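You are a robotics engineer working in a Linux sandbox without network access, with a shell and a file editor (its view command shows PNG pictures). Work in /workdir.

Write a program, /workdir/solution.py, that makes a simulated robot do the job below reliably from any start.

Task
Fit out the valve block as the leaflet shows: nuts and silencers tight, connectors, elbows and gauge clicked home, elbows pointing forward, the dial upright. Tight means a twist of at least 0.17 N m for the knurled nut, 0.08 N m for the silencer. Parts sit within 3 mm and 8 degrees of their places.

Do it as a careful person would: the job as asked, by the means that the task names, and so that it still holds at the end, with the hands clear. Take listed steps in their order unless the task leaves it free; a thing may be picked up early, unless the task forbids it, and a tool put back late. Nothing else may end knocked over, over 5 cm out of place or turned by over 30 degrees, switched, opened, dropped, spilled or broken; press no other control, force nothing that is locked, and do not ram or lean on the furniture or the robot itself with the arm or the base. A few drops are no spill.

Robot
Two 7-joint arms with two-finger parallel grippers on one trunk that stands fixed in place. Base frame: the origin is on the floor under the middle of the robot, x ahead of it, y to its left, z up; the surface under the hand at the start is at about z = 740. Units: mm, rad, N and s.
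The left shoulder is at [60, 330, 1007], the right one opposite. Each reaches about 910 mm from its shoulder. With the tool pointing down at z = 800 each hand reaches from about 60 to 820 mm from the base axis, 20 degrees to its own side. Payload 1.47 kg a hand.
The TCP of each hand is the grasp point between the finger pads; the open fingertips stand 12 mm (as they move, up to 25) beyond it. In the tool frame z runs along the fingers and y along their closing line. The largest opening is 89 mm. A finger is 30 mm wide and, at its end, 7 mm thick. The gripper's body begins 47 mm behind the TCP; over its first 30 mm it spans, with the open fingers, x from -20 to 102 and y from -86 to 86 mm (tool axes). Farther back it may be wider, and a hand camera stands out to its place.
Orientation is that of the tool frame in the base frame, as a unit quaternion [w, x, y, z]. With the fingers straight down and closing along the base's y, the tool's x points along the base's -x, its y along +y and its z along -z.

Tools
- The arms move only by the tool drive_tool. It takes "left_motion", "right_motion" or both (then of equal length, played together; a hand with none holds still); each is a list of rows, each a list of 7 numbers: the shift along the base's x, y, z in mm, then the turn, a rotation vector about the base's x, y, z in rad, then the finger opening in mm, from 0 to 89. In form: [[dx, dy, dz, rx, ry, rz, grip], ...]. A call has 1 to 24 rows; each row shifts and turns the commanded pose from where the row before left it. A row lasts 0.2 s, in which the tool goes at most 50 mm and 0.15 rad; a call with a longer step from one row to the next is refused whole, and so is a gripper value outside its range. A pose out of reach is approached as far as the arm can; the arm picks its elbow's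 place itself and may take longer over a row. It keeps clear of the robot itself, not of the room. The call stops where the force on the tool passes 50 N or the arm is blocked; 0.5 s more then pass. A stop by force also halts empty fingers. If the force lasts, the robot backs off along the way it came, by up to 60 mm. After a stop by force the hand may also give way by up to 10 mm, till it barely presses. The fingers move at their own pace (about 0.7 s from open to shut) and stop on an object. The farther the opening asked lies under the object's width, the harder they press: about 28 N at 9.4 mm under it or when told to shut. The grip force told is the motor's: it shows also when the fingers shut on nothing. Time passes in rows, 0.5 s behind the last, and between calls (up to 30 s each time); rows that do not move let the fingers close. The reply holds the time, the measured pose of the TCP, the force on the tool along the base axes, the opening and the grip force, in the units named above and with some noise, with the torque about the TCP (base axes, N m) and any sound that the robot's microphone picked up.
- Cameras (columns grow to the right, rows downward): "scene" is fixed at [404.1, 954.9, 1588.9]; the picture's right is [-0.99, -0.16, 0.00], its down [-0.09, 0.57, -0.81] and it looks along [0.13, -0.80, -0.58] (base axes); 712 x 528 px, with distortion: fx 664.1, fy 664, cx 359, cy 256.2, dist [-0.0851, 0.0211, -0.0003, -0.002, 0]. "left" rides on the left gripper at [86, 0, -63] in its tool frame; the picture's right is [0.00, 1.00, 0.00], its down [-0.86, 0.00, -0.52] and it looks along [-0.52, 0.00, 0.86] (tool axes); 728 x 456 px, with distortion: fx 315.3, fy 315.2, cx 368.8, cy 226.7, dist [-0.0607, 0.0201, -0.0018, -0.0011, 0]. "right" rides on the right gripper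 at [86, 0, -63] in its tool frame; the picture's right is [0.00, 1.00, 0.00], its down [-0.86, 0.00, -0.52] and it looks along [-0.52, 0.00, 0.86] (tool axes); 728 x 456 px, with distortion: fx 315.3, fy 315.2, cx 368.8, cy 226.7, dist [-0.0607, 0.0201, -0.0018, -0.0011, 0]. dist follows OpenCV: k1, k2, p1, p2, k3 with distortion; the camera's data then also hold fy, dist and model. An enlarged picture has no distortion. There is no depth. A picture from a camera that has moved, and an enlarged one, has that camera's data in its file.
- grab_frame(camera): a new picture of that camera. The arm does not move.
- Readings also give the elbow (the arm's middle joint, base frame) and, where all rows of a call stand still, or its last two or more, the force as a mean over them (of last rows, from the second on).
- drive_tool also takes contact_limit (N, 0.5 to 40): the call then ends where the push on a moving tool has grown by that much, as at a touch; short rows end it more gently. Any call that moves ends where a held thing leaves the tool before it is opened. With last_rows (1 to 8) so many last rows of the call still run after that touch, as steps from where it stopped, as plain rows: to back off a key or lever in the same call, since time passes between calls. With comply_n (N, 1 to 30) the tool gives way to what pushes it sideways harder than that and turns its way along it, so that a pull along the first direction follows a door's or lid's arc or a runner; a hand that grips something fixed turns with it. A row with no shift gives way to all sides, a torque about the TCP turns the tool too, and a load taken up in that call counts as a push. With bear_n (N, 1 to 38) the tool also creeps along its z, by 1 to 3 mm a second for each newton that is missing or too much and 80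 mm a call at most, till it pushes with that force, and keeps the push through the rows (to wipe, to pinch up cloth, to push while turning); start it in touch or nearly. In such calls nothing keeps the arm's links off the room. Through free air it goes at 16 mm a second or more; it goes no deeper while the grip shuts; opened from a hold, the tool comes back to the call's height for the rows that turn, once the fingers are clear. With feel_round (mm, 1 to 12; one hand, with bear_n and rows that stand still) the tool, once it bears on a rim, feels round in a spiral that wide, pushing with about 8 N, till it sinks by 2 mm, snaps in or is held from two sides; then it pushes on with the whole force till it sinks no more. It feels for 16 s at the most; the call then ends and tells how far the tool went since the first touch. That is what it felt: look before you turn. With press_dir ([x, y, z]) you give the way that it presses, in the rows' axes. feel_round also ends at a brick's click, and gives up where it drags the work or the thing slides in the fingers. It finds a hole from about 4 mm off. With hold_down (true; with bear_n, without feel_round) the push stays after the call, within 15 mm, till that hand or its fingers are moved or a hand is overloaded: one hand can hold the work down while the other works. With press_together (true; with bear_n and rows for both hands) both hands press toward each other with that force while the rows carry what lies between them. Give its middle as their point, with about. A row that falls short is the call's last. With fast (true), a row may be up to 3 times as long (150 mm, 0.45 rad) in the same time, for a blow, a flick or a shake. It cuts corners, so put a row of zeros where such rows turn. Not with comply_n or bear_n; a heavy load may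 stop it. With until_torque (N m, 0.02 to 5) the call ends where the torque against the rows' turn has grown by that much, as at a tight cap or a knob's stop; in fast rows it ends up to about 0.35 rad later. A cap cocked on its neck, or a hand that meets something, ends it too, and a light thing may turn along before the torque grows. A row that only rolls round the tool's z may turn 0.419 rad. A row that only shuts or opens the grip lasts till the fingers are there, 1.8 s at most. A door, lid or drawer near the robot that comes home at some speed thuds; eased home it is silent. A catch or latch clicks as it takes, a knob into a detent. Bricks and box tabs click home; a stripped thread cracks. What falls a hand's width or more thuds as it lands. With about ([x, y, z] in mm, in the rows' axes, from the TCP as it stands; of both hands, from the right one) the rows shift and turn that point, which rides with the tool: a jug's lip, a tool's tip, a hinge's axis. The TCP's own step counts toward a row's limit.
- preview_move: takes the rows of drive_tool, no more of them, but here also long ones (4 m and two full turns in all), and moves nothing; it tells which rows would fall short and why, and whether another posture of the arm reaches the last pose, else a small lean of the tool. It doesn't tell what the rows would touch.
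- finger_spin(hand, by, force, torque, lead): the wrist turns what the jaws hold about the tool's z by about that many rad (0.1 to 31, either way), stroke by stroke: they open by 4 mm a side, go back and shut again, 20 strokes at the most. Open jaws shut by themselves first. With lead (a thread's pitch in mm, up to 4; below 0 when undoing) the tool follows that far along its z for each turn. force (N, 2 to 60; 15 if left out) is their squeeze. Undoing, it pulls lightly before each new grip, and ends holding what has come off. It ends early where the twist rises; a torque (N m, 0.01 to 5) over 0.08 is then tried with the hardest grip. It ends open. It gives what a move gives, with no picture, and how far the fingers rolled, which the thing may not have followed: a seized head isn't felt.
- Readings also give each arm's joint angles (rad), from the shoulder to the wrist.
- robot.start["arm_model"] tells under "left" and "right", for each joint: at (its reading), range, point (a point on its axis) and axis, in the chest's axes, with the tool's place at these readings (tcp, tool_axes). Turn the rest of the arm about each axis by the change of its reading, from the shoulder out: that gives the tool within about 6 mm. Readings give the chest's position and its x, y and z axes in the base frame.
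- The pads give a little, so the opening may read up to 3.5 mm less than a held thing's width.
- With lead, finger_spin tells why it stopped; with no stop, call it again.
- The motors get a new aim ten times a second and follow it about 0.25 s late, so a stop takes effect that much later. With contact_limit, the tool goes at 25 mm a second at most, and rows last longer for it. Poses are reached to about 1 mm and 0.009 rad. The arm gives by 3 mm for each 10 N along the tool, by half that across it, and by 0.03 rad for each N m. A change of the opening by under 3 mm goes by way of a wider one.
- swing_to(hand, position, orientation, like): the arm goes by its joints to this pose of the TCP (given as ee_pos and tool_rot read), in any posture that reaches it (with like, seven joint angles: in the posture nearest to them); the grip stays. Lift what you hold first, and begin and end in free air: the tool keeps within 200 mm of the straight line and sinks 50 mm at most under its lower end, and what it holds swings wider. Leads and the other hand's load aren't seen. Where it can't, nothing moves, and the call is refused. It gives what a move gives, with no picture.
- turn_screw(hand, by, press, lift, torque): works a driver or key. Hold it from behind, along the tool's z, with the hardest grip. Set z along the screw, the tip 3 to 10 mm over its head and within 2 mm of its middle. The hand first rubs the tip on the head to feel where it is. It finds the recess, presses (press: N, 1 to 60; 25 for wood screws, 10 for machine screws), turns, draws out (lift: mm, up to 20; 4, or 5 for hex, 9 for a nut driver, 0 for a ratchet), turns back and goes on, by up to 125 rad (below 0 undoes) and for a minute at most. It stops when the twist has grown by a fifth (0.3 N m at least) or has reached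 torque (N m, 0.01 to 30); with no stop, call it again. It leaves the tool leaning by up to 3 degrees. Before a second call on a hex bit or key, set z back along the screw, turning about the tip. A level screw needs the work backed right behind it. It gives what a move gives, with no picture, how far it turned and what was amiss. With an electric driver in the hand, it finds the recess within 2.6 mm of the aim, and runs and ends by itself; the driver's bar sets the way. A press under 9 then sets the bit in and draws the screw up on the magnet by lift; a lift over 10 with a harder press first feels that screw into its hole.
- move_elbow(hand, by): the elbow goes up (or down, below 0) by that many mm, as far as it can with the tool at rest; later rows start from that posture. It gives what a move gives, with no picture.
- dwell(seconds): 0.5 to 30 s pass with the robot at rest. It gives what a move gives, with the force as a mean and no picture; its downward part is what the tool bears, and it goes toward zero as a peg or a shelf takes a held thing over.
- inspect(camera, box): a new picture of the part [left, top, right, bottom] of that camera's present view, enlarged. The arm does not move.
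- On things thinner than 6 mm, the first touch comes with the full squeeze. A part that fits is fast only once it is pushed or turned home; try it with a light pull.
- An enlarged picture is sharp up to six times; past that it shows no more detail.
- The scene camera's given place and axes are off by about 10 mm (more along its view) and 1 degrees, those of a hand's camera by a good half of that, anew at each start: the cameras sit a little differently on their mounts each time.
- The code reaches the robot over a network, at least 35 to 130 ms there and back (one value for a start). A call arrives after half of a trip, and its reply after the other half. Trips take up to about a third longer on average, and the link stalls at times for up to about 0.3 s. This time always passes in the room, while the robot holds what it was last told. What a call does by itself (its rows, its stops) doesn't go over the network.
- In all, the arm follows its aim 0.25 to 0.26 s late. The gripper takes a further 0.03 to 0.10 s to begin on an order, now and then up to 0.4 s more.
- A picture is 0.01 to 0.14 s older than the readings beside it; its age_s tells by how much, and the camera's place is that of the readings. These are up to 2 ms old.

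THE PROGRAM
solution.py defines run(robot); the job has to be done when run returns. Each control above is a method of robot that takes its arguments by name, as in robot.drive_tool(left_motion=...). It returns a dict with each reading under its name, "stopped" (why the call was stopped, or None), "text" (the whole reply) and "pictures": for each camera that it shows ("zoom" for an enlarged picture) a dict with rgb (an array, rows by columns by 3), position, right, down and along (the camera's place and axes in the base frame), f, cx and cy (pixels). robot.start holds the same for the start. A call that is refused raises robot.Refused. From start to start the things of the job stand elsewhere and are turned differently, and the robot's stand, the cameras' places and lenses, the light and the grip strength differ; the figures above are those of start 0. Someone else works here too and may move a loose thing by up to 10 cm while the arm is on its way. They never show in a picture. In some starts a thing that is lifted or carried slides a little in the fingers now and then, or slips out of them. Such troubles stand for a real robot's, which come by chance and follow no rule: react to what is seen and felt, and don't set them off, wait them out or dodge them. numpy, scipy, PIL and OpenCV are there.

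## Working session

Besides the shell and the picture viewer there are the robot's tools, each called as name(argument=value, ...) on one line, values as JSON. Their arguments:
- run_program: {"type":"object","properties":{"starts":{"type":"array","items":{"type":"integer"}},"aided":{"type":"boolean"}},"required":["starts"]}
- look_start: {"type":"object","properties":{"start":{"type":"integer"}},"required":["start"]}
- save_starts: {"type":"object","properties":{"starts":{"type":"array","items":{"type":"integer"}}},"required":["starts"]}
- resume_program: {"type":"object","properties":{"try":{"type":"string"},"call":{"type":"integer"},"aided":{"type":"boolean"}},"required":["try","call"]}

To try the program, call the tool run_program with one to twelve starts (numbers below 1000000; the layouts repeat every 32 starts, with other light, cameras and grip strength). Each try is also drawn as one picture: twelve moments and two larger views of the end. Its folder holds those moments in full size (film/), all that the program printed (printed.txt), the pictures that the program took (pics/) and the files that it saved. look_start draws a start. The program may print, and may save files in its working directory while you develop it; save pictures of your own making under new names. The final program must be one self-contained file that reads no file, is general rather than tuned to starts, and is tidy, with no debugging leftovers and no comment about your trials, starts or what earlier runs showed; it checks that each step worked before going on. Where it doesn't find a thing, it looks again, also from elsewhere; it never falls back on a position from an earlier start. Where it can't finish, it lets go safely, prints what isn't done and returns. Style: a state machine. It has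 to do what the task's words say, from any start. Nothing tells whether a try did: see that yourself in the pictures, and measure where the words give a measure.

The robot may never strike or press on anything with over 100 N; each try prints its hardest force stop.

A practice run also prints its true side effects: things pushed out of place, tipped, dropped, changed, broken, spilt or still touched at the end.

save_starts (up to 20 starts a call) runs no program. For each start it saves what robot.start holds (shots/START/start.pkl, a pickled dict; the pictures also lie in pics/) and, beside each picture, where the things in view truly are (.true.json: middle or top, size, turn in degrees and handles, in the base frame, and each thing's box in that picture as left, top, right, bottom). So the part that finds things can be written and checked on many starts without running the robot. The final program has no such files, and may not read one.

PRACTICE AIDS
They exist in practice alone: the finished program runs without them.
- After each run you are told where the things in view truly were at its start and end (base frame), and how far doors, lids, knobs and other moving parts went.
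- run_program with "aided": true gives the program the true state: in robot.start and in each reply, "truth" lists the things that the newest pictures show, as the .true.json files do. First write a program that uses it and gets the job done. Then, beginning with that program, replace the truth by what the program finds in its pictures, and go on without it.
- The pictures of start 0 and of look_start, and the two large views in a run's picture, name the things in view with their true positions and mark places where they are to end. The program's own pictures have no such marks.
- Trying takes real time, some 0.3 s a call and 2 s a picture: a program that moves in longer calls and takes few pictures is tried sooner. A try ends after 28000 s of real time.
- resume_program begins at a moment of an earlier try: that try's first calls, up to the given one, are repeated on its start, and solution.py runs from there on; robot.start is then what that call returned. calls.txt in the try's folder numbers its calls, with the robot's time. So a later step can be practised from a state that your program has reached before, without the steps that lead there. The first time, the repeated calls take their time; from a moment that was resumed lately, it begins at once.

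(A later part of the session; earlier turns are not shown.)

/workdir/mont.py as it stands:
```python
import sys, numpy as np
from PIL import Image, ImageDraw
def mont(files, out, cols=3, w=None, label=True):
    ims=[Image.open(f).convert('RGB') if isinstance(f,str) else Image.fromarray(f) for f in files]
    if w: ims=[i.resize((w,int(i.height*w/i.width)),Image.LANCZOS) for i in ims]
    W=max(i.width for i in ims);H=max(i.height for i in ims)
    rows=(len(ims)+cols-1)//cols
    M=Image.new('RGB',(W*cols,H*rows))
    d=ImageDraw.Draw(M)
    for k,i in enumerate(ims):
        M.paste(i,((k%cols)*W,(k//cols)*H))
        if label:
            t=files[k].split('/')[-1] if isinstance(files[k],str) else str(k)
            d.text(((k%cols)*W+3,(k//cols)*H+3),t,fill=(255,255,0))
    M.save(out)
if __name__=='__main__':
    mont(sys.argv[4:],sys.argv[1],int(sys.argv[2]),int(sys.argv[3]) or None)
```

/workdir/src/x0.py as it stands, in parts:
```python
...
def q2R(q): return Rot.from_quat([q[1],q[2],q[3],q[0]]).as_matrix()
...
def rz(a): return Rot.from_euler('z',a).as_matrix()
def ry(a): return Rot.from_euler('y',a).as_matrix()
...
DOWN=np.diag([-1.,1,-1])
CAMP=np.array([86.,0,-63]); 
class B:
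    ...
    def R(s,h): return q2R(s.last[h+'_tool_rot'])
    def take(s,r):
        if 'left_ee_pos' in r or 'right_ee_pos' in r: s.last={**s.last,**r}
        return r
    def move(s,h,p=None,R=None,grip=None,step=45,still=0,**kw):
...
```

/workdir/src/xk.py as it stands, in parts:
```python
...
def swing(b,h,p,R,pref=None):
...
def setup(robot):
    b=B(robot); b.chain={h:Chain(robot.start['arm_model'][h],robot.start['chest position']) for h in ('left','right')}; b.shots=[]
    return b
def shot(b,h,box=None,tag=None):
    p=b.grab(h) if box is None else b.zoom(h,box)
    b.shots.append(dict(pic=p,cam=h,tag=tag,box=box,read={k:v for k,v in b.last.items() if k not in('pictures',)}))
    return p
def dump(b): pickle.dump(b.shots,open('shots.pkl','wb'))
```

```bash
cd /workdir; head -3 runs/005_start0/printed.txt; head -1 runs/005_start3/printed.txt;  ls runs/005_start0; 
cat > src/xlog.py <<'EOF'
_log=open('log.txt','w')
def print(*a):
    _log.write(' '.join(str(x) for x in a)+'\n'); _log.flush()
EOF
cat src/xlog.py src/x0.py src/xk.py > solution.py; cat >> solution.py <<'EOF'
def pix(c,P):
    d=np.array(P)-c['position']; z=d@c['along']; return np.array([d@c['right']/z*c['f']+c['cx'],d@c['down']/z*c['f']+c['cy']])
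def run(robot):
    b=setup(robot)
    sc=robot.start['pictures']['scene']
    P=np.array([480,230,1030.])
    al=P-sc['position']; al/=np.linalg.norm(al)
    z=sc['down']-al*(al@sc['down']); z/=np.linalg.norm(z)
    def box(P,w):
        u=pix(sc,P); return [u[0]-w,u[1]-w*0.74,u[0]+w,u[1]+w*.74]
    # tool x toward camera
    x=-al; R=np.stack([x,np.cross(z,x),z],1)
    x2=al; R2=np.stack([x2,np.cross(z,x2),z],1)
    swing(b,'left',P,R2)
    shot(b,'scene'); shot(b,'scene',box(P-z*90,130),'front')
    for g in (89,60,40,25,14,0):
        r=b.move('left',grip=g,still=3)
        shot(b,'scene',box(P-z*25,70),g)
    x2=np.cross(al,z); R2=np.stack([x2,np.cross(z,x2),z],1)
    swing(b,'left',P,R2)
    shot(b,'scene'); shot(b,'scene',box(P-z*90,150),'side'); shot(b,'scene',box(P-z*25,70),'side')
    r=b.move('left',grip=89,still=3)
    shot(b,'scene',box(P-z*25,70),'side')
    dump(b)
EOF
```

```text
wall 1797867035.0626502 /workdir/runs/005_start0 2 posix.uname_result(sysname='Linux', nodename='vm', release='6.18.44-fc-v3296', version='#1 SMP PREEMPT_DYNAMIC @0', machine='x86_64')
[[ 0.  0. -1.]
 [-0.  1.  0.]
wall 1797867035.0370247 /workdir/runs/005_start3 2 posix.uname_result(sysname='Linux', nodename='vm', release='6.18.44-fc-v3296', version='#1 SMP PREEMPT_DYNAMIC @0', machine='x86_64')
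calls.txt
film
film.png
pics
printed.txt
shots.pkl
solution.py
```

run_program(starts=[0])

```text
start 0: the program ran to its end; ended at 18 s after 21 calls; force stops 0; side effects: none; picture: runs/006_start0/film.png
truly, at the start (base frame, mm): solenoid coil middle [550.0, 242.0, 757.0], turned 46.0 degrees; solenoid coil middle [751.0, -59.0, 757.0], turned -166.0 degrees; solenoid coil middle [550.0, 76.0, 761.0], turned 97.0 degrees; solenoid coil middle [586.0, 0.0, 757.0], turned 10.0 degrees; knurled nut middle [594.0, -444.0, 750.0], turned -141.0 degrees; coil connector middle [596.0, -253.0, 754.0], turned 47.0 degrees; blue elbow middle [447.0, 88.0, 747.0], turned -148.0 degrees; knurled nut middle [451.0, -415.0, 746.0], turned 151.0 degrees; coil connector middle [513.0, -442.0, 758.0], turned -109.0 degrees; red elbow middle [456.0, -313.0, 747.0], turned -25.0 degrees; knurled nut middle [754.0, -494.0, 746.0], turned -137.0 degrees; coil connector middle [829.0, -420.0, 754.0], turned 65.0 degrees; blue elbow middle [734.0, 88.0, 754.0], turned 0.0 degrees; knurled nut middle [615.0, -508.0, 746.0], turned -115.0 degrees; coil connector middle [484.0, -505.0, 754.0], turned -135.0 degrees; red elbow middle [451.0, -259.0, 747.0], turned -93.0 degrees
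truly, at the end (base frame, mm): solenoid coil middle [550.0, 242.0, 757.0], turned 46.0 degrees; solenoid coil middle [751.0, -59.0, 757.0], turned -166.0 degrees; solenoid coil middle [550.0, 76.0, 761.0], turned 97.0 degrees; solenoid coil middle [586.0, 0.0, 757.0], turned 10.0 degrees; knurled nut middle [594.0, -444.0, 750.0], turned -141.0 degrees; coil connector middle [596.0, -253.0, 754.0], turned 47.0 degrees; blue elbow middle [447.0, 88.0, 747.0], turned -148.0 degrees; knurled nut middle [451.0, -415.0, 746.0], turned 151.0 degrees; coil connector middle [513.0, -442.0, 758.0], turned -109.0 degrees; red elbow middle [456.0, -313.0, 747.0], turned -25.0 degrees; knurled nut middle [754.0, -494.0, 746.0], turned -137.0 degrees; coil connector middle [829.0, -420.0, 754.0], turned 65.0 degrees; blue elbow middle [734.0, 88.0, 754.0], turned 0.0 degrees; knurled nut middle [615.0, -508.0, 746.0], turned -115.0 degrees; coil connector middle [484.0, -505.0, 754.0], turned -135.0 degrees; red elbow middle [451.0, -259.0, 747.0], turned -93.0 degrees
```

```bash
cd /workdir; grep -v real runs/006_start0/log.txt; grep swing runs/006_start0/log.txt; cat > tmp/a.py <<'EOF'
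import pickle, sys, numpy as np, cv2
sys.path.insert(0,'.')
from mont import mont
exec(open('src/x0.py').read())
S=pickle.load(open('runs/006_start0/shots.pkl','rb'))
def proj(c,P):
    d=P-np.array(c['position']); z=d@np.array(c['along']); x=d@np.array(c['right'])/z; y=d@np.array(c['down'])/z
    return x*c['f']+c['cx'],y*c['f']+c['cy']
ims=[]
def rect(s,ax,u0,u1,z0,z1,res):
    p=np.array(s['read']['left_ee_pos']);R=q2R(s['read']['left_tool_rot'])
    Z,U=np.meshgrid(np.arange(z0,z1,res),np.arange(u0,u1,res),indexing='ij')
    P=p+Z[...,None]*R[:,2]+U[...,None]*R[:,ax]
    u,v=proj(s['pic'],P)
    im=cv2.remap(s['pic']['rgb'],u.astype('f4'),v.astype('f4'),cv2.INTER_CUBIC)
    im=(255*(im/255.)**0.55).astype('u1')
    st=20 if res<0.4 else 50
    for z in range(-400,100,st):
        y=int((z-z0)/res); im[max(y,0):max(y+1,0),::3]=(255,255,0); cv2.putText(im,str(z),(0,y),0,0.4,(255,255,0))
    for u in range(-200,200,st):
        x=int((u-u0)/res); im[::3,max(x,0):max(x+1,0)]=(255,255,0); cv2.putText(im,str(u),(x,10),0,0.4,(255,255,0))
    return im
ims=[rect(S[1],1,-170,170,-250,50,0.5),rect(S[9],0,-170,170,-250,50,0.5),rect(S[10],0,-60,120,-100,50,0.25)]
ims+=[rect(S[k],1,-95,95,-100,50,0.27) for k in range(2,8)]
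mont(ims,'tmp/m.png',3)
EOF
python3 tmp/a.py
```

```text
swing left [ 480.  230. 1030.] -> [ 480.1  230.4 1030.2] rerr [ 0.001 -0.003 -0.004] q [ 0.52  0.13 -0.01  1.76 -0.5   1.68 -0.88] [0.522, 0.131, -0.007, 1.759, -0.496, 1.684, -0.883] stop None t 2.6 real 2.0 t: 2.6 fkerr [ 0.5  0.4 -0.3]
swing left [ 480.  230. 1030.] -> [ 479.8  229.5 1030. ] rerr [-0.002 -0.002 -0.002] q [ 0.53  0.13 -0.01  1.76 -0.5   1.68  0.69] [0.576, 0.131, -0.061, 1.761, -0.492, 1.682, 0.684] stop None t 15.5 real 2.0 t: 15.5 fkerr [-0.   0.2 -0.3]
```

View /workdir/tmp/m.png

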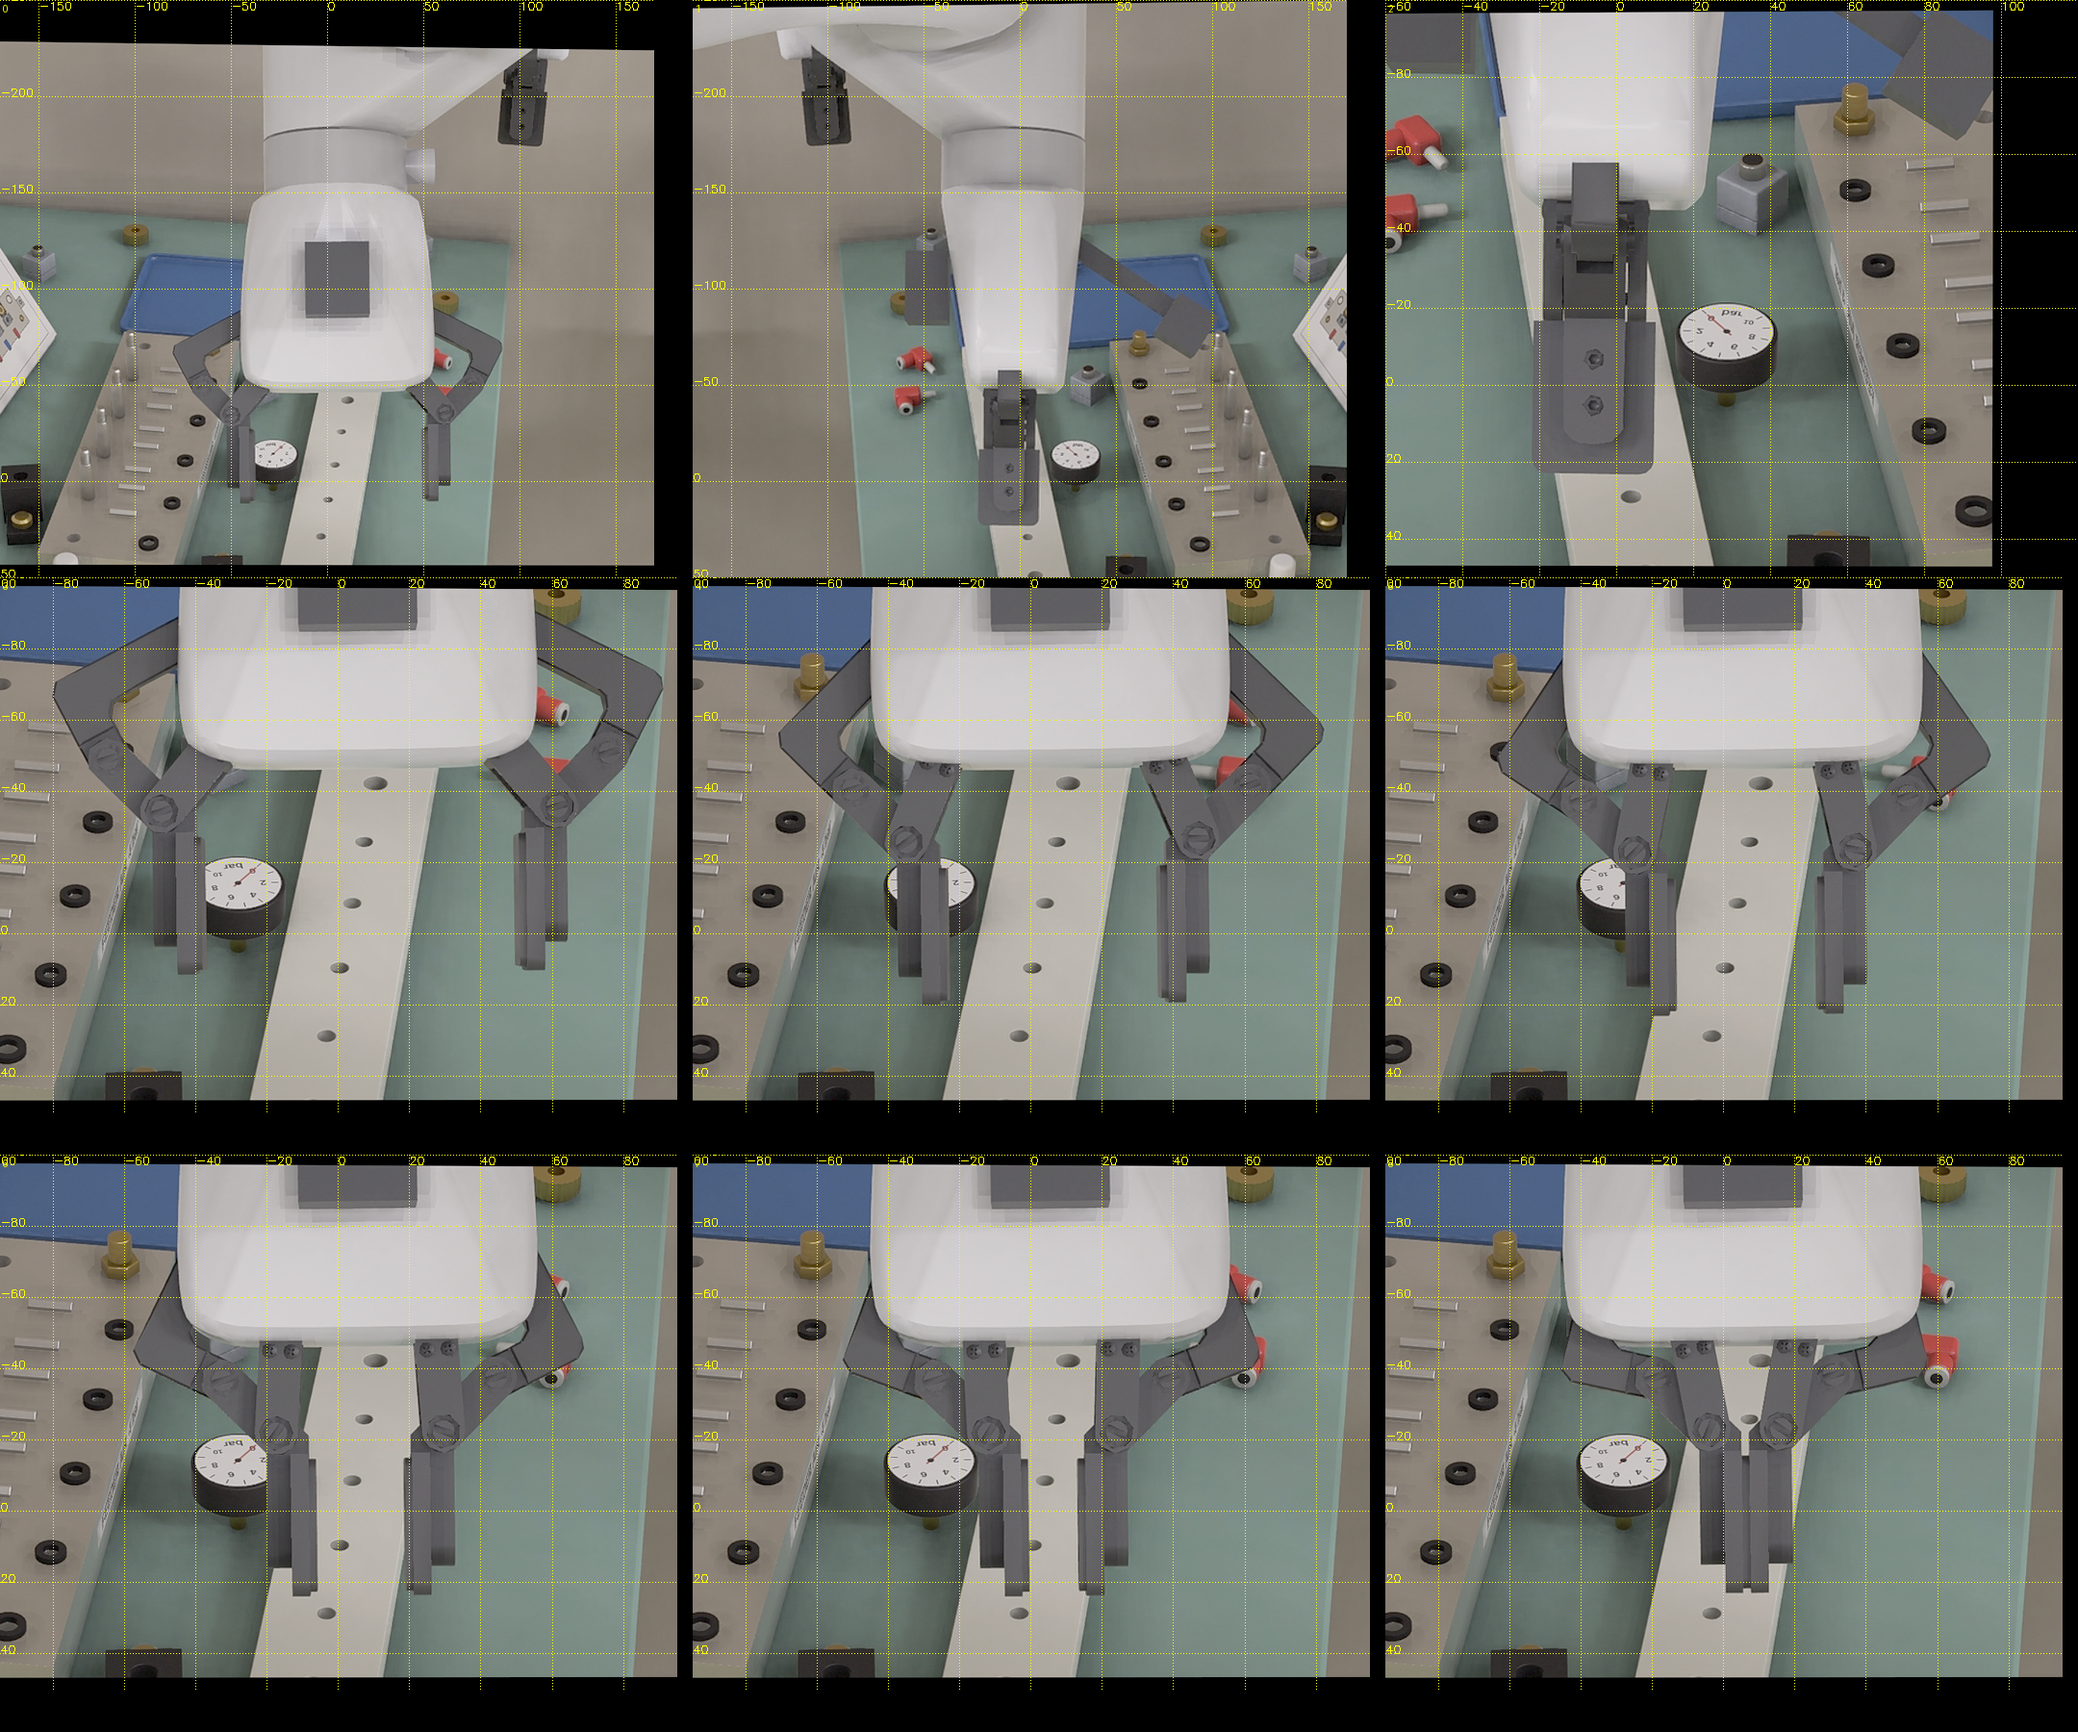

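```bash
cd /workdir; cat src/xlog.py src/x0.py src/xk.py > solution.py; cat >> solution.py <<'EOF'
def view(b,h,tg,dist,yaw,pitch,half,tag):
    R=rz(yaw)@ry(0.543-pitch)@DOWN
    along=R@np.array([-0.517,0,0.856])
    p=np.array(tg)-along*dist-R@CAMP
    if swing(b,h,p,R):
        b.move(h,still=1)
        shot(b,h,[368-half,227-half*.626,368+half,227+half*.626],tag)
        return True
def run(robot):
    b=setup(robot)
    first=robot.start['right_ee_pos'][1]>-300
    swing(b,'left',[350,400,1100],rz(-0.8)@DOWN)
    h='right'
    if first:
        blk=[670,-150,770]
        for yaw,pitch,tg in ((0,.543,blk),(0,.85,blk),(-.7,.543,blk),(-1.57,.543,blk),(-1.57,.2,blk),(0,.25,[540,-150,760]),(0,.543,[540,-150,760]),(-1.57,.543,[540,-150,760]),(-3.14,.543,[540,-150,760]),(-3.14,.543,[620,-150,760])):
            if view(b,h,tg,270,yaw,pitch,230,'block'):
                shot(b,h,None,'full')
        for yaw,pitch in ((0,.543),(0,.9),(-1.2,.9)):
            for y in (-240,-150,-60):
                view(b,h,[680,y,785],220,yaw,pitch,100,'blockz')
        for tag,tg in (('elbow',[451,-259,747]),('nut',[451,-415,746]),('conn',[596,-253,754]),('coil',[586,0,757]),('gauge',[575,-125,760])):
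            for yaw,pitch,d in ((-1.57,.1,190),(-1.57,.9,220),(-0.4,.8,220),(-2.8,.7,220)):
                view(b,h,tg,d,yaw,pitch,60,tag)
    else:
        for tag,tg in (('sil',[365,-345,755]),('gauge',[285,-113,755]),('coil',[317,65,757]),('elbow',[298,-303,747]),('sil2',[295,-365,760])):
            for yaw,pitch,d in ((-1.57,.1,200),(-1.57,1.15,300),(-2.4,1.15,300),(-3.14,.7,220)):
                view(b,h,tg,d,yaw,pitch,60,tag)
        for yaw,pitch in ((0,.543),(-1.57,.543),(-3.14,.543)):
            view(b,h,[460,-125,760],270,yaw,pitch,230,'block')
        for k,(y,x) in enumerate(((-50,720),(-200,720))):
            view(b,h,[x+40,y,850],330,0,1.0,200,'leaflet')
    dump(b)
EOF
```

```text
(no output)
```

run_program(starts=[0,1])

```text
start 0: the program ran to its end; ended at 139 s after 128 calls; force stops 0; side effects: none; picture: runs/007_start0/film.png
truly, at the start (base frame, mm): solenoid coil middle [550.0, 242.0, 757.0], turned 46.0 degrees; solenoid coil middle [751.0, -59.0, 757.0], turned -166.0 degrees; solenoid coil middle [550.0, 76.0, 761.0], turned 97.0 degrees; solenoid coil middle [586.0, 0.0, 757.0], turned 10.0 degrees; knurled nut middle [594.0, -444.0, 750.0], turned -141.0 degrees; coil connector middle [596.0, -253.0, 754.0], turned 47.0 degrees; blue elbow middle [447.0, 88.0, 747.0], turned -148.0 degrees; knurled nut middle [451.0, -415.0, 746.0], turned 151.0 degrees; coil connector middle [513.0, -442.0, 758.0], turned -109.0 degrees; red elbow middle [456.0, -313.0, 747.0], turned -25.0 degrees; knurled nut middle [754.0, -494.0, 746.0], turned -137.0 degrees; coil connector middle [829.0, -420.0, 754.0], turned 65.0 degrees; blue elbow middle [734.0, 88.0, 754.0], turned 0.0 degrees; knurled nut middle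 [615.0, -508.0, 746.0], turned -115.0 degrees; coil connector middle [484.0, -505.0, 754.0], turned -135.0 degrees; red elbow middle [451.0, -259.0, 747.0], turned -93.0 degrees
truly, at the end (base frame, mm): solenoid coil middle [550.0, 242.0, 757.0], turned 46.0 degrees; solenoid coil middle [751.0, -59.0, 757.0], turned -166.0 degrees; solenoid coil middle [550.0, 76.0, 761.0], turned 97.0 degrees; solenoid coil middle [586.0, 0.0, 757.0], turned 10.0 degrees; knurled nut middle [594.0, -444.0, 750.0], turned -141.0 degrees; coil connector middle [596.0, -253.0, 754.0], turned 47.0 degrees; blue elbow middle [447.0, 88.0, 747.0], turned -148.0 degrees; knurled nut middle [451.0, -415.0, 746.0], turned 151.0 degrees; coil connector middle [513.0, -442.0, 758.0], turned -109.0 degrees; red elbow middle [456.0, -313.0, 747.0], turned -25.0 degrees; knurled nut middle [754.0, -494.0, 746.0], turned -137.0 degrees; coil connector middle [829.0, -420.0, 754.0], turned 65.0 degrees; blue elbow middle [734.0, 88.0, 754.0], turned 0.0 degrees; knurled nut middle [615.0, -508.0, 746.0], turned -115.0 degrees; coil connector middle [484.0, -505.0, 754.0], turned -135.0 degrees; red elbow middle [451.0, -259.0, 747.0], turned -93.0 degrees

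start 1: the program ran to its end; ended at 95 s after 72 calls; force stops 0; side effects: none; picture: runs/007_start1/film.png
truly, at the start (base frame, mm): solenoid coil middle [317.0, 65.0, 757.0], turned 149.0 degrees; solenoid coil middle [469.0, 280.0, 757.0], turned 180.0 degrees; solenoid coil middle [447.0, -39.0, 757.0], turned -13.0 degrees; solenoid coil middle [406.0, 155.0, 761.0], turned -98.0 degrees; knurled nut middle [456.0, -141.0, 746.0], turned -123.0 degrees; coil connector middle [530.0, -381.0, 758.0], turned 164.0 degrees; blue elbow middle [346.0, -380.0, 747.0], turned -141.0 degrees; knurled nut middle [570.0, -446.0, 750.0], turned 78.0 degrees; coil connector middle [660.0, -509.0, 754.0], turned -26.0 degrees; red elbow middle [298.0, -303.0, 747.0], turned 126.0 degrees; knurled nut middle [650.0, -77.0, 746.0], turned -177.0 degrees; coil connector middle [426.0, -272.0, 754.0], turned 4.0 degrees; blue elbow middle [619.0, -22.0, 747.0], turned -49.0 degrees; knurled nut middle [440.0, -213.0, 746.0], turned 171.0 degrees; coil connector middle [639.0, -347.0, 754.0], turned -16.0 degrees; red elbow middle [522.0, -297.0, 765.0], turned 161.0 degrees
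truly, at the end (base frame, mm): solenoid coil middle [317.0, 65.0, 757.0], turned 149.0 degrees; solenoid coil middle [469.0, 280.0, 757.0], turned 180.0 degrees; solenoid coil middle [447.0, -39.0, 757.0], turned -13.0 degrees; solenoid coil middle [406.0, 155.0, 761.0], turned -98.0 degrees; knurled nut middle [456.0, -141.0, 746.0], turned -123.0 degrees; coil connector middle [530.0, -381.0, 758.0], turned 164.0 degrees; blue elbow middle [346.0, -380.0, 747.0], turned -141.0 degrees; knurled nut middle [570.0, -446.0, 750.0], turned 78.0 degrees; coil connector middle [660.0, -509.0, 754.0], turned -26.0 degrees; red elbow middle [298.0, -303.0, 747.0], turned 126.0 degrees; knurled nut middle [650.0, -77.0, 746.0], turned -177.0 degrees; coil connector middle [426.0, -272.0, 754.0], turned 4.0 degrees; blue elbow middle [619.0, -22.0, 747.0], turned -49.0 degrees; knurled nut middle [440.0, -213.0, 746.0], turned 171.0 degrees; coil connector middle [639.0, -347.0, 754.0], turned -16.0 degrees; red elbow middle [522.0, -297.0, 765.0], turned 161.0 degrees
```

```bash
cd /workdir; grep -h -E "refused|stopped" runs/007_start*/log.txt | cut -c1-250; cat > tmp/a.py <<'EOF'
import pickle, sys, numpy as np, cv2
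sys.path.insert(0,'.')
from mont import mont
S=pickle.load(open('runs/007_start1/shots.pkl','rb'))
print([(k,s['tag']) for k,s in enumerate(S)])
mont([s['pic']['rgb'] for s in S if s['tag'] not in ('block','leaflet')],'tmp/m.png',4,480)
S=pickle.load(open('runs/007_start0/shots.pkl','rb'))
print([(k,s['tag']) for k,s in enumerate(S)])
mont([s['pic']['rgb'] for s in S if s['tag'] not in ('block','full','blockz')],'tmp/m2.png',4,480)
EOF
python3 tmp/a.py
```

```text
swing right [ 451.  -446.7  841.3] -> [ 462.4 -414.5  845.1] rerr [ 0.022 -0.046 -0.009] q [-0.51  0.14  0.03  2.27  0.46  1.   -2.35] [-0.356, 0.138, -0.026, 2.253, 0.447, 1.007, -2.244] stop stopped (right hand): the arm was blocked (hand on someth
refused it found no way there; nothing moved 0.1299094534000383 [ 1.34  1.04 -0.27  0.76 -0.    1.87 -0.45]
refused it found no way there; nothing moved 0.1971699926583389 [ 0.89  1.42  0.11  0.03 -0.    2.2   0.2 ]
[(0, 'sil'), (1, 'sil'), (2, 'sil'), (3, 'sil'), (4, 'gauge'), (5, 'gauge'), (6, 'gauge'), (7, 'gauge'), (8, 'coil'), (9, 'coil'), (10, 'elbow'), (11, 'elbow'), (12, 'elbow'), (13, 'elbow'), (14, 'sil2'), (15, 'sil2'), (16, 'sil2'), (17, 'sil2'), (18, 'block'), (19, 'block'), (20, 'block'), (21, 'leaflet'), (22, 'leaflet')]
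[(0, 'block'), (1, 'full'), (2, 'block'), (3, 'full'), (4, 'block'), (5, 'full'), (6, 'block'), (7, 'full'), (8, 'block'), (9, 'full'), (10, 'block'), (11, 'full'), (12, 'block'), (13, 'full'), (14, 'block'), (15, 'full'), (16, 'block'), (17, 'full'), (18, 'block'), (19, 'full'), (20, 'blockz'), (21, 'blockz'), (22, 'blockz'), (23, 'blockz'), (24, 'blockz'), (25, 'blockz'), (26, 'blockz'), (27, 'blockz'), (28, 'blockz'), (29, 'elbow'), (30, 'elbow'), (31, 'elbow'), (32, 'elbow'), (33, 'nut'), (34, 'nut'), (35, 'nut'), (36, 'nut'), (37, 'conn'), (38, 'conn'), (39, 'conn'), (40, 'conn'), (41, 'coil'), (42, 'coil'), (43, 'coil'), (44, 'coil'), (45, 'gauge'), (46, 'gauge'), (47, 'gauge'), (48, 'gauge')]
```

View /workdir/tmp/m.png

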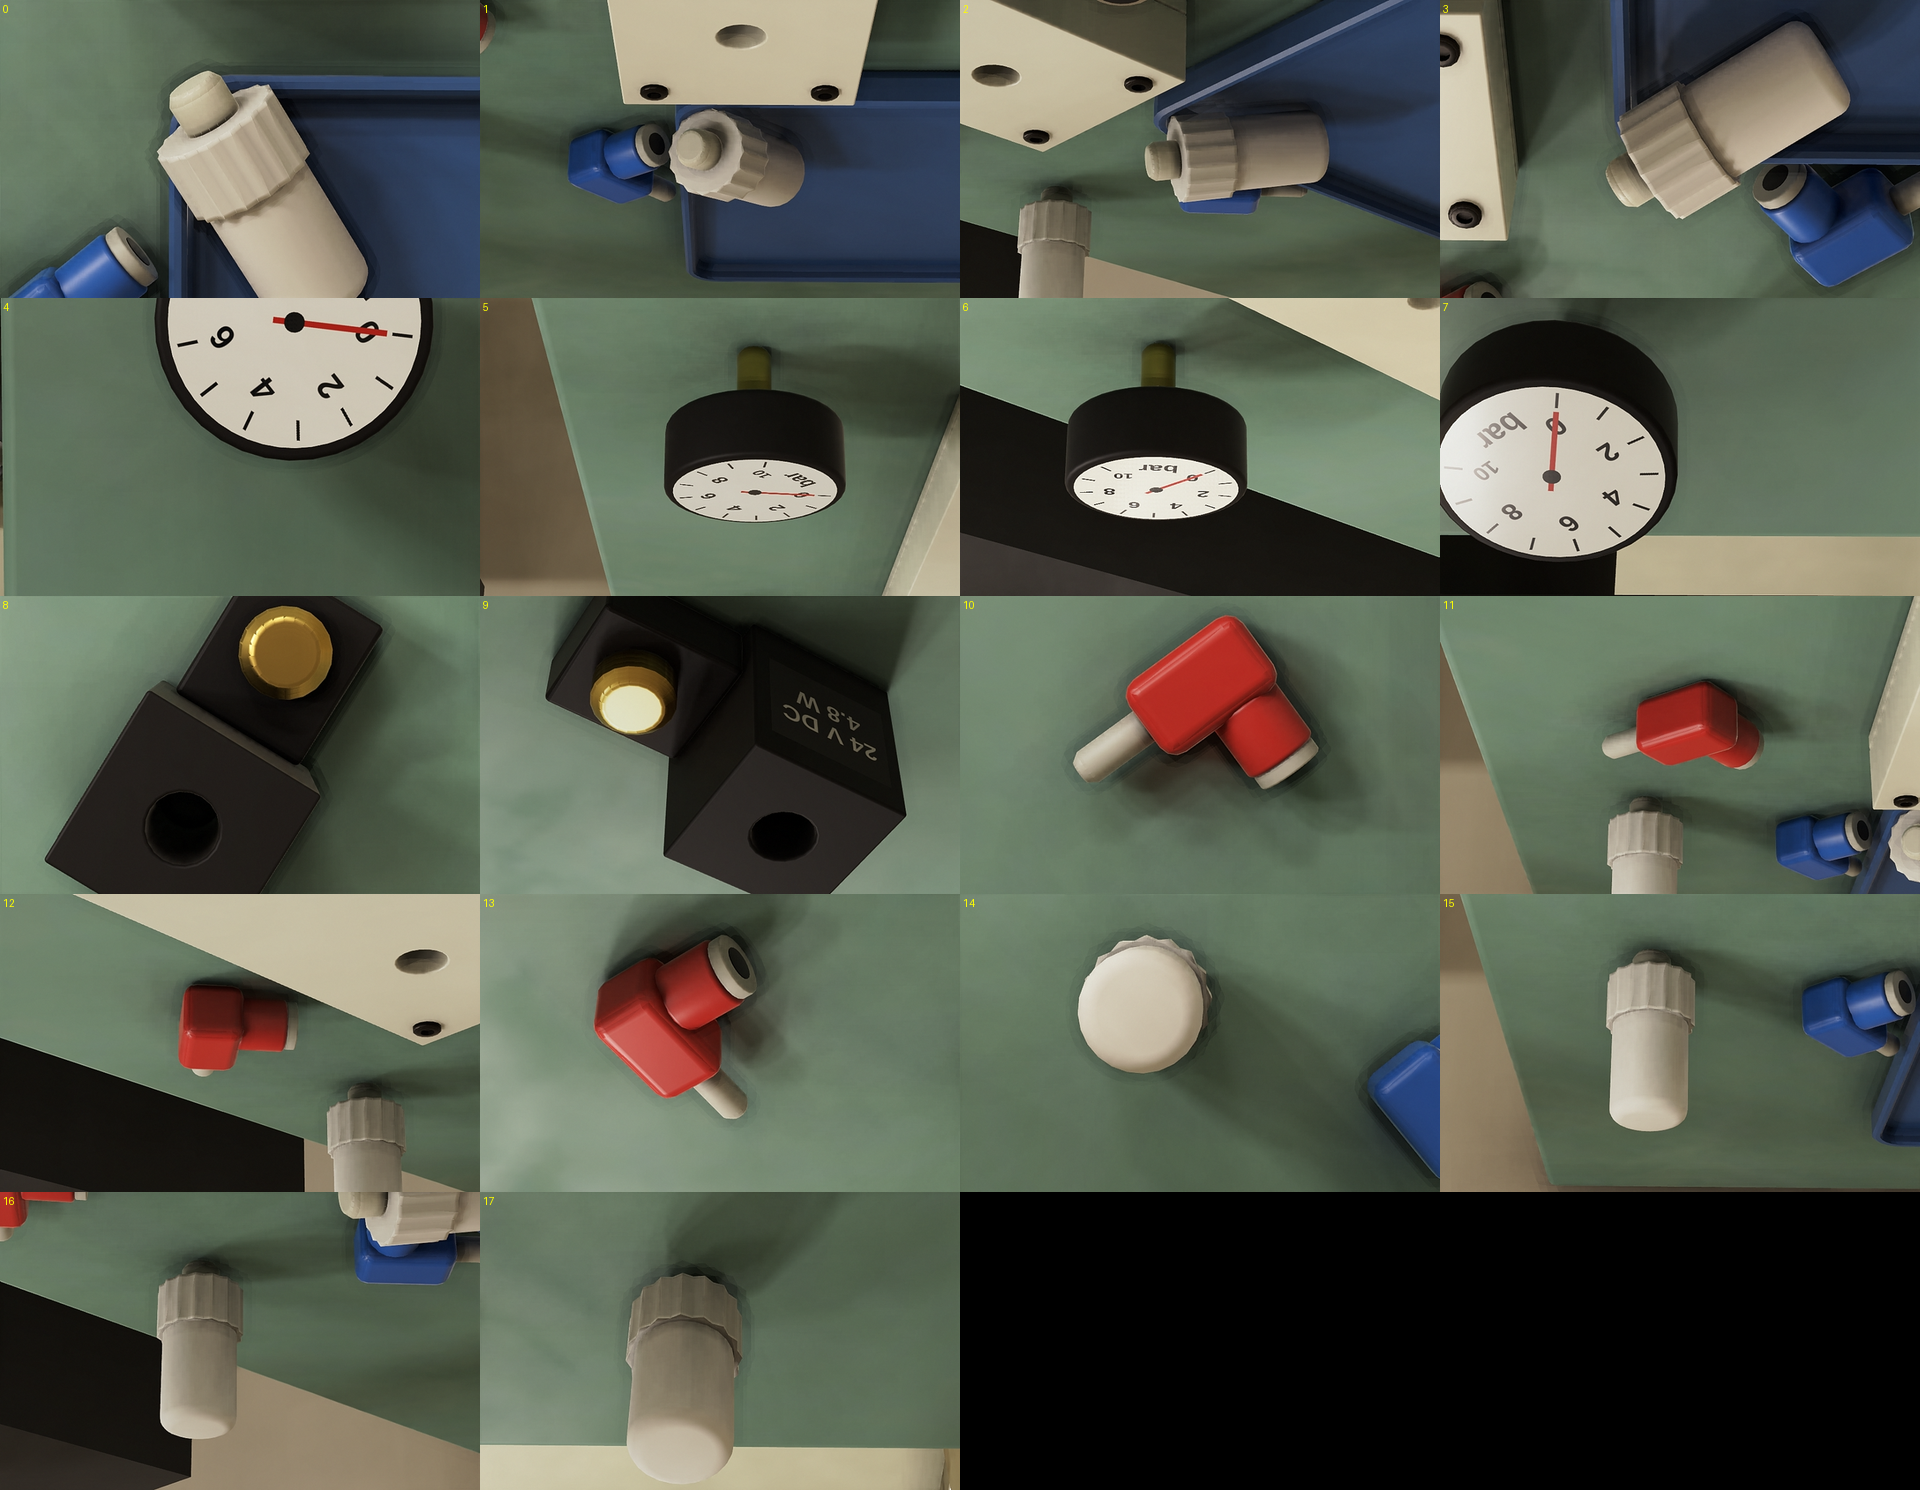

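View /workdir/tmp/m2.png

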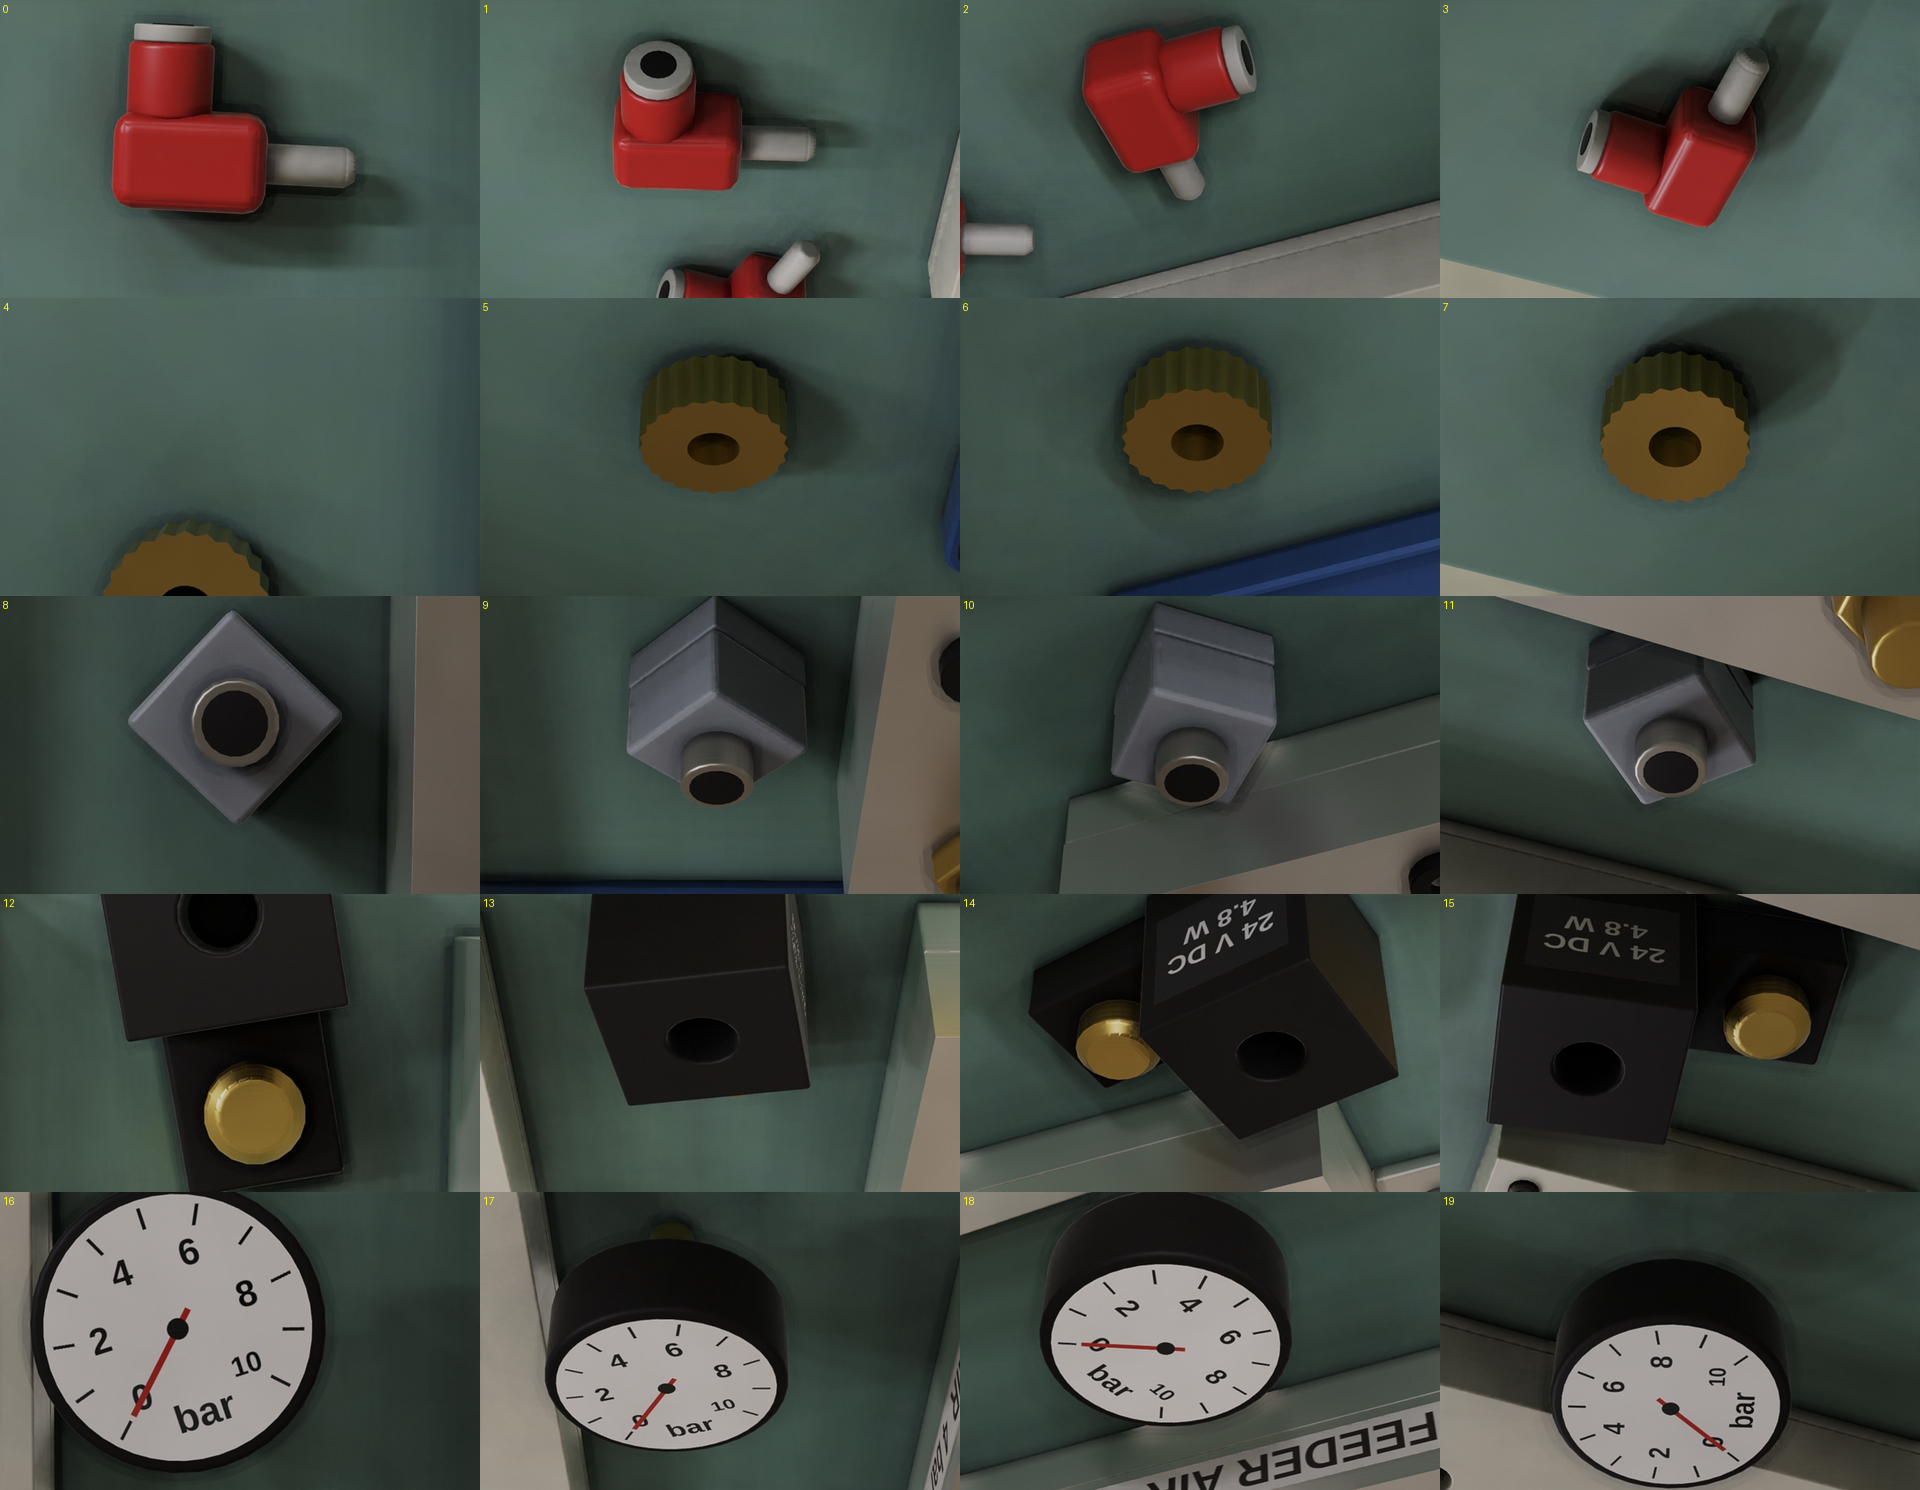

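```bash
cd /workdir; cat > tmp/a.py <<'EOF'
import pickle, sys, numpy as np, cv2
exec(open('src/x0.py').read())
np.set_printoptions(suppress=True,precision=4,linewidth=150)
for run in ('007_start0','007_start1'):
    S=pickle.load(open(f'runs/{run}/shots.pkl','rb'))
    T=[];W=[]
    for s in S:
        c=s['pic'];p=np.array(s['read']['right_ee_pos']);R=q2R(s['read']['right_tool_rot'])
        C=np.stack([c['right'],c['down'],c['along']],1)
        T.append(R.T@(c['position']-p)); W.append(Rot.from_matrix(R.T@C))
    W=Rot.concatenate(W); m=W.mean()
    print(np.mean(T,0),np.std(T,0)); print(m.as_matrix(), (W*m.inv()).as_rotvec().std(0))
    print([(s['pic']['f'],s['pic']['cx'],s['pic']['cy'],s['pic']['rgb'].shape,s['box']) for s in S[:2]])
S=pickle.load(open(f'runs/007_start0/shots.pkl','rb'))
sys.path.insert(0,'.')
from mont import mont
mont([s['pic']['rgb'] for s in S if s['tag'] in ('block',)],'tmp/m.png',4,480)
EOF
python3 tmp/a.py
```

```text
[ 86.5231  -0.1828 -63.3328] [0.4726 0.4262 0.1768]
[[-0.0001 -0.8555 -0.5177]
 [ 1.      0.0002 -0.0006]
 [ 0.0006 -0.5177  0.8555]] [0.0014 0.0013 0.0008]
[(477.8, 364.1, 225.0, (453, 728, 3), [138, 83.02000000000001, 598, 370.98]), (315.3, 368.8, 226.7, (456, 728, 3), None)]
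[ 85.7651  -0.0555 -63.1893] [0.3525 0.4943 0.2821]
[[-0.0002 -0.8562 -0.5167]
 [ 1.     -0.0002 -0.    ]
 [-0.0001 -0.5167  0.8562]] [0.0012 0.0009 0.0006]
[(1895.6, 368.3, 224.5, (453, 728, 3), [308, 189.44, 428, 264.56]), (1895.6, 368.3, 224.5, (453, 728, 3), [308, 189.44, 428, 264.56])]
```

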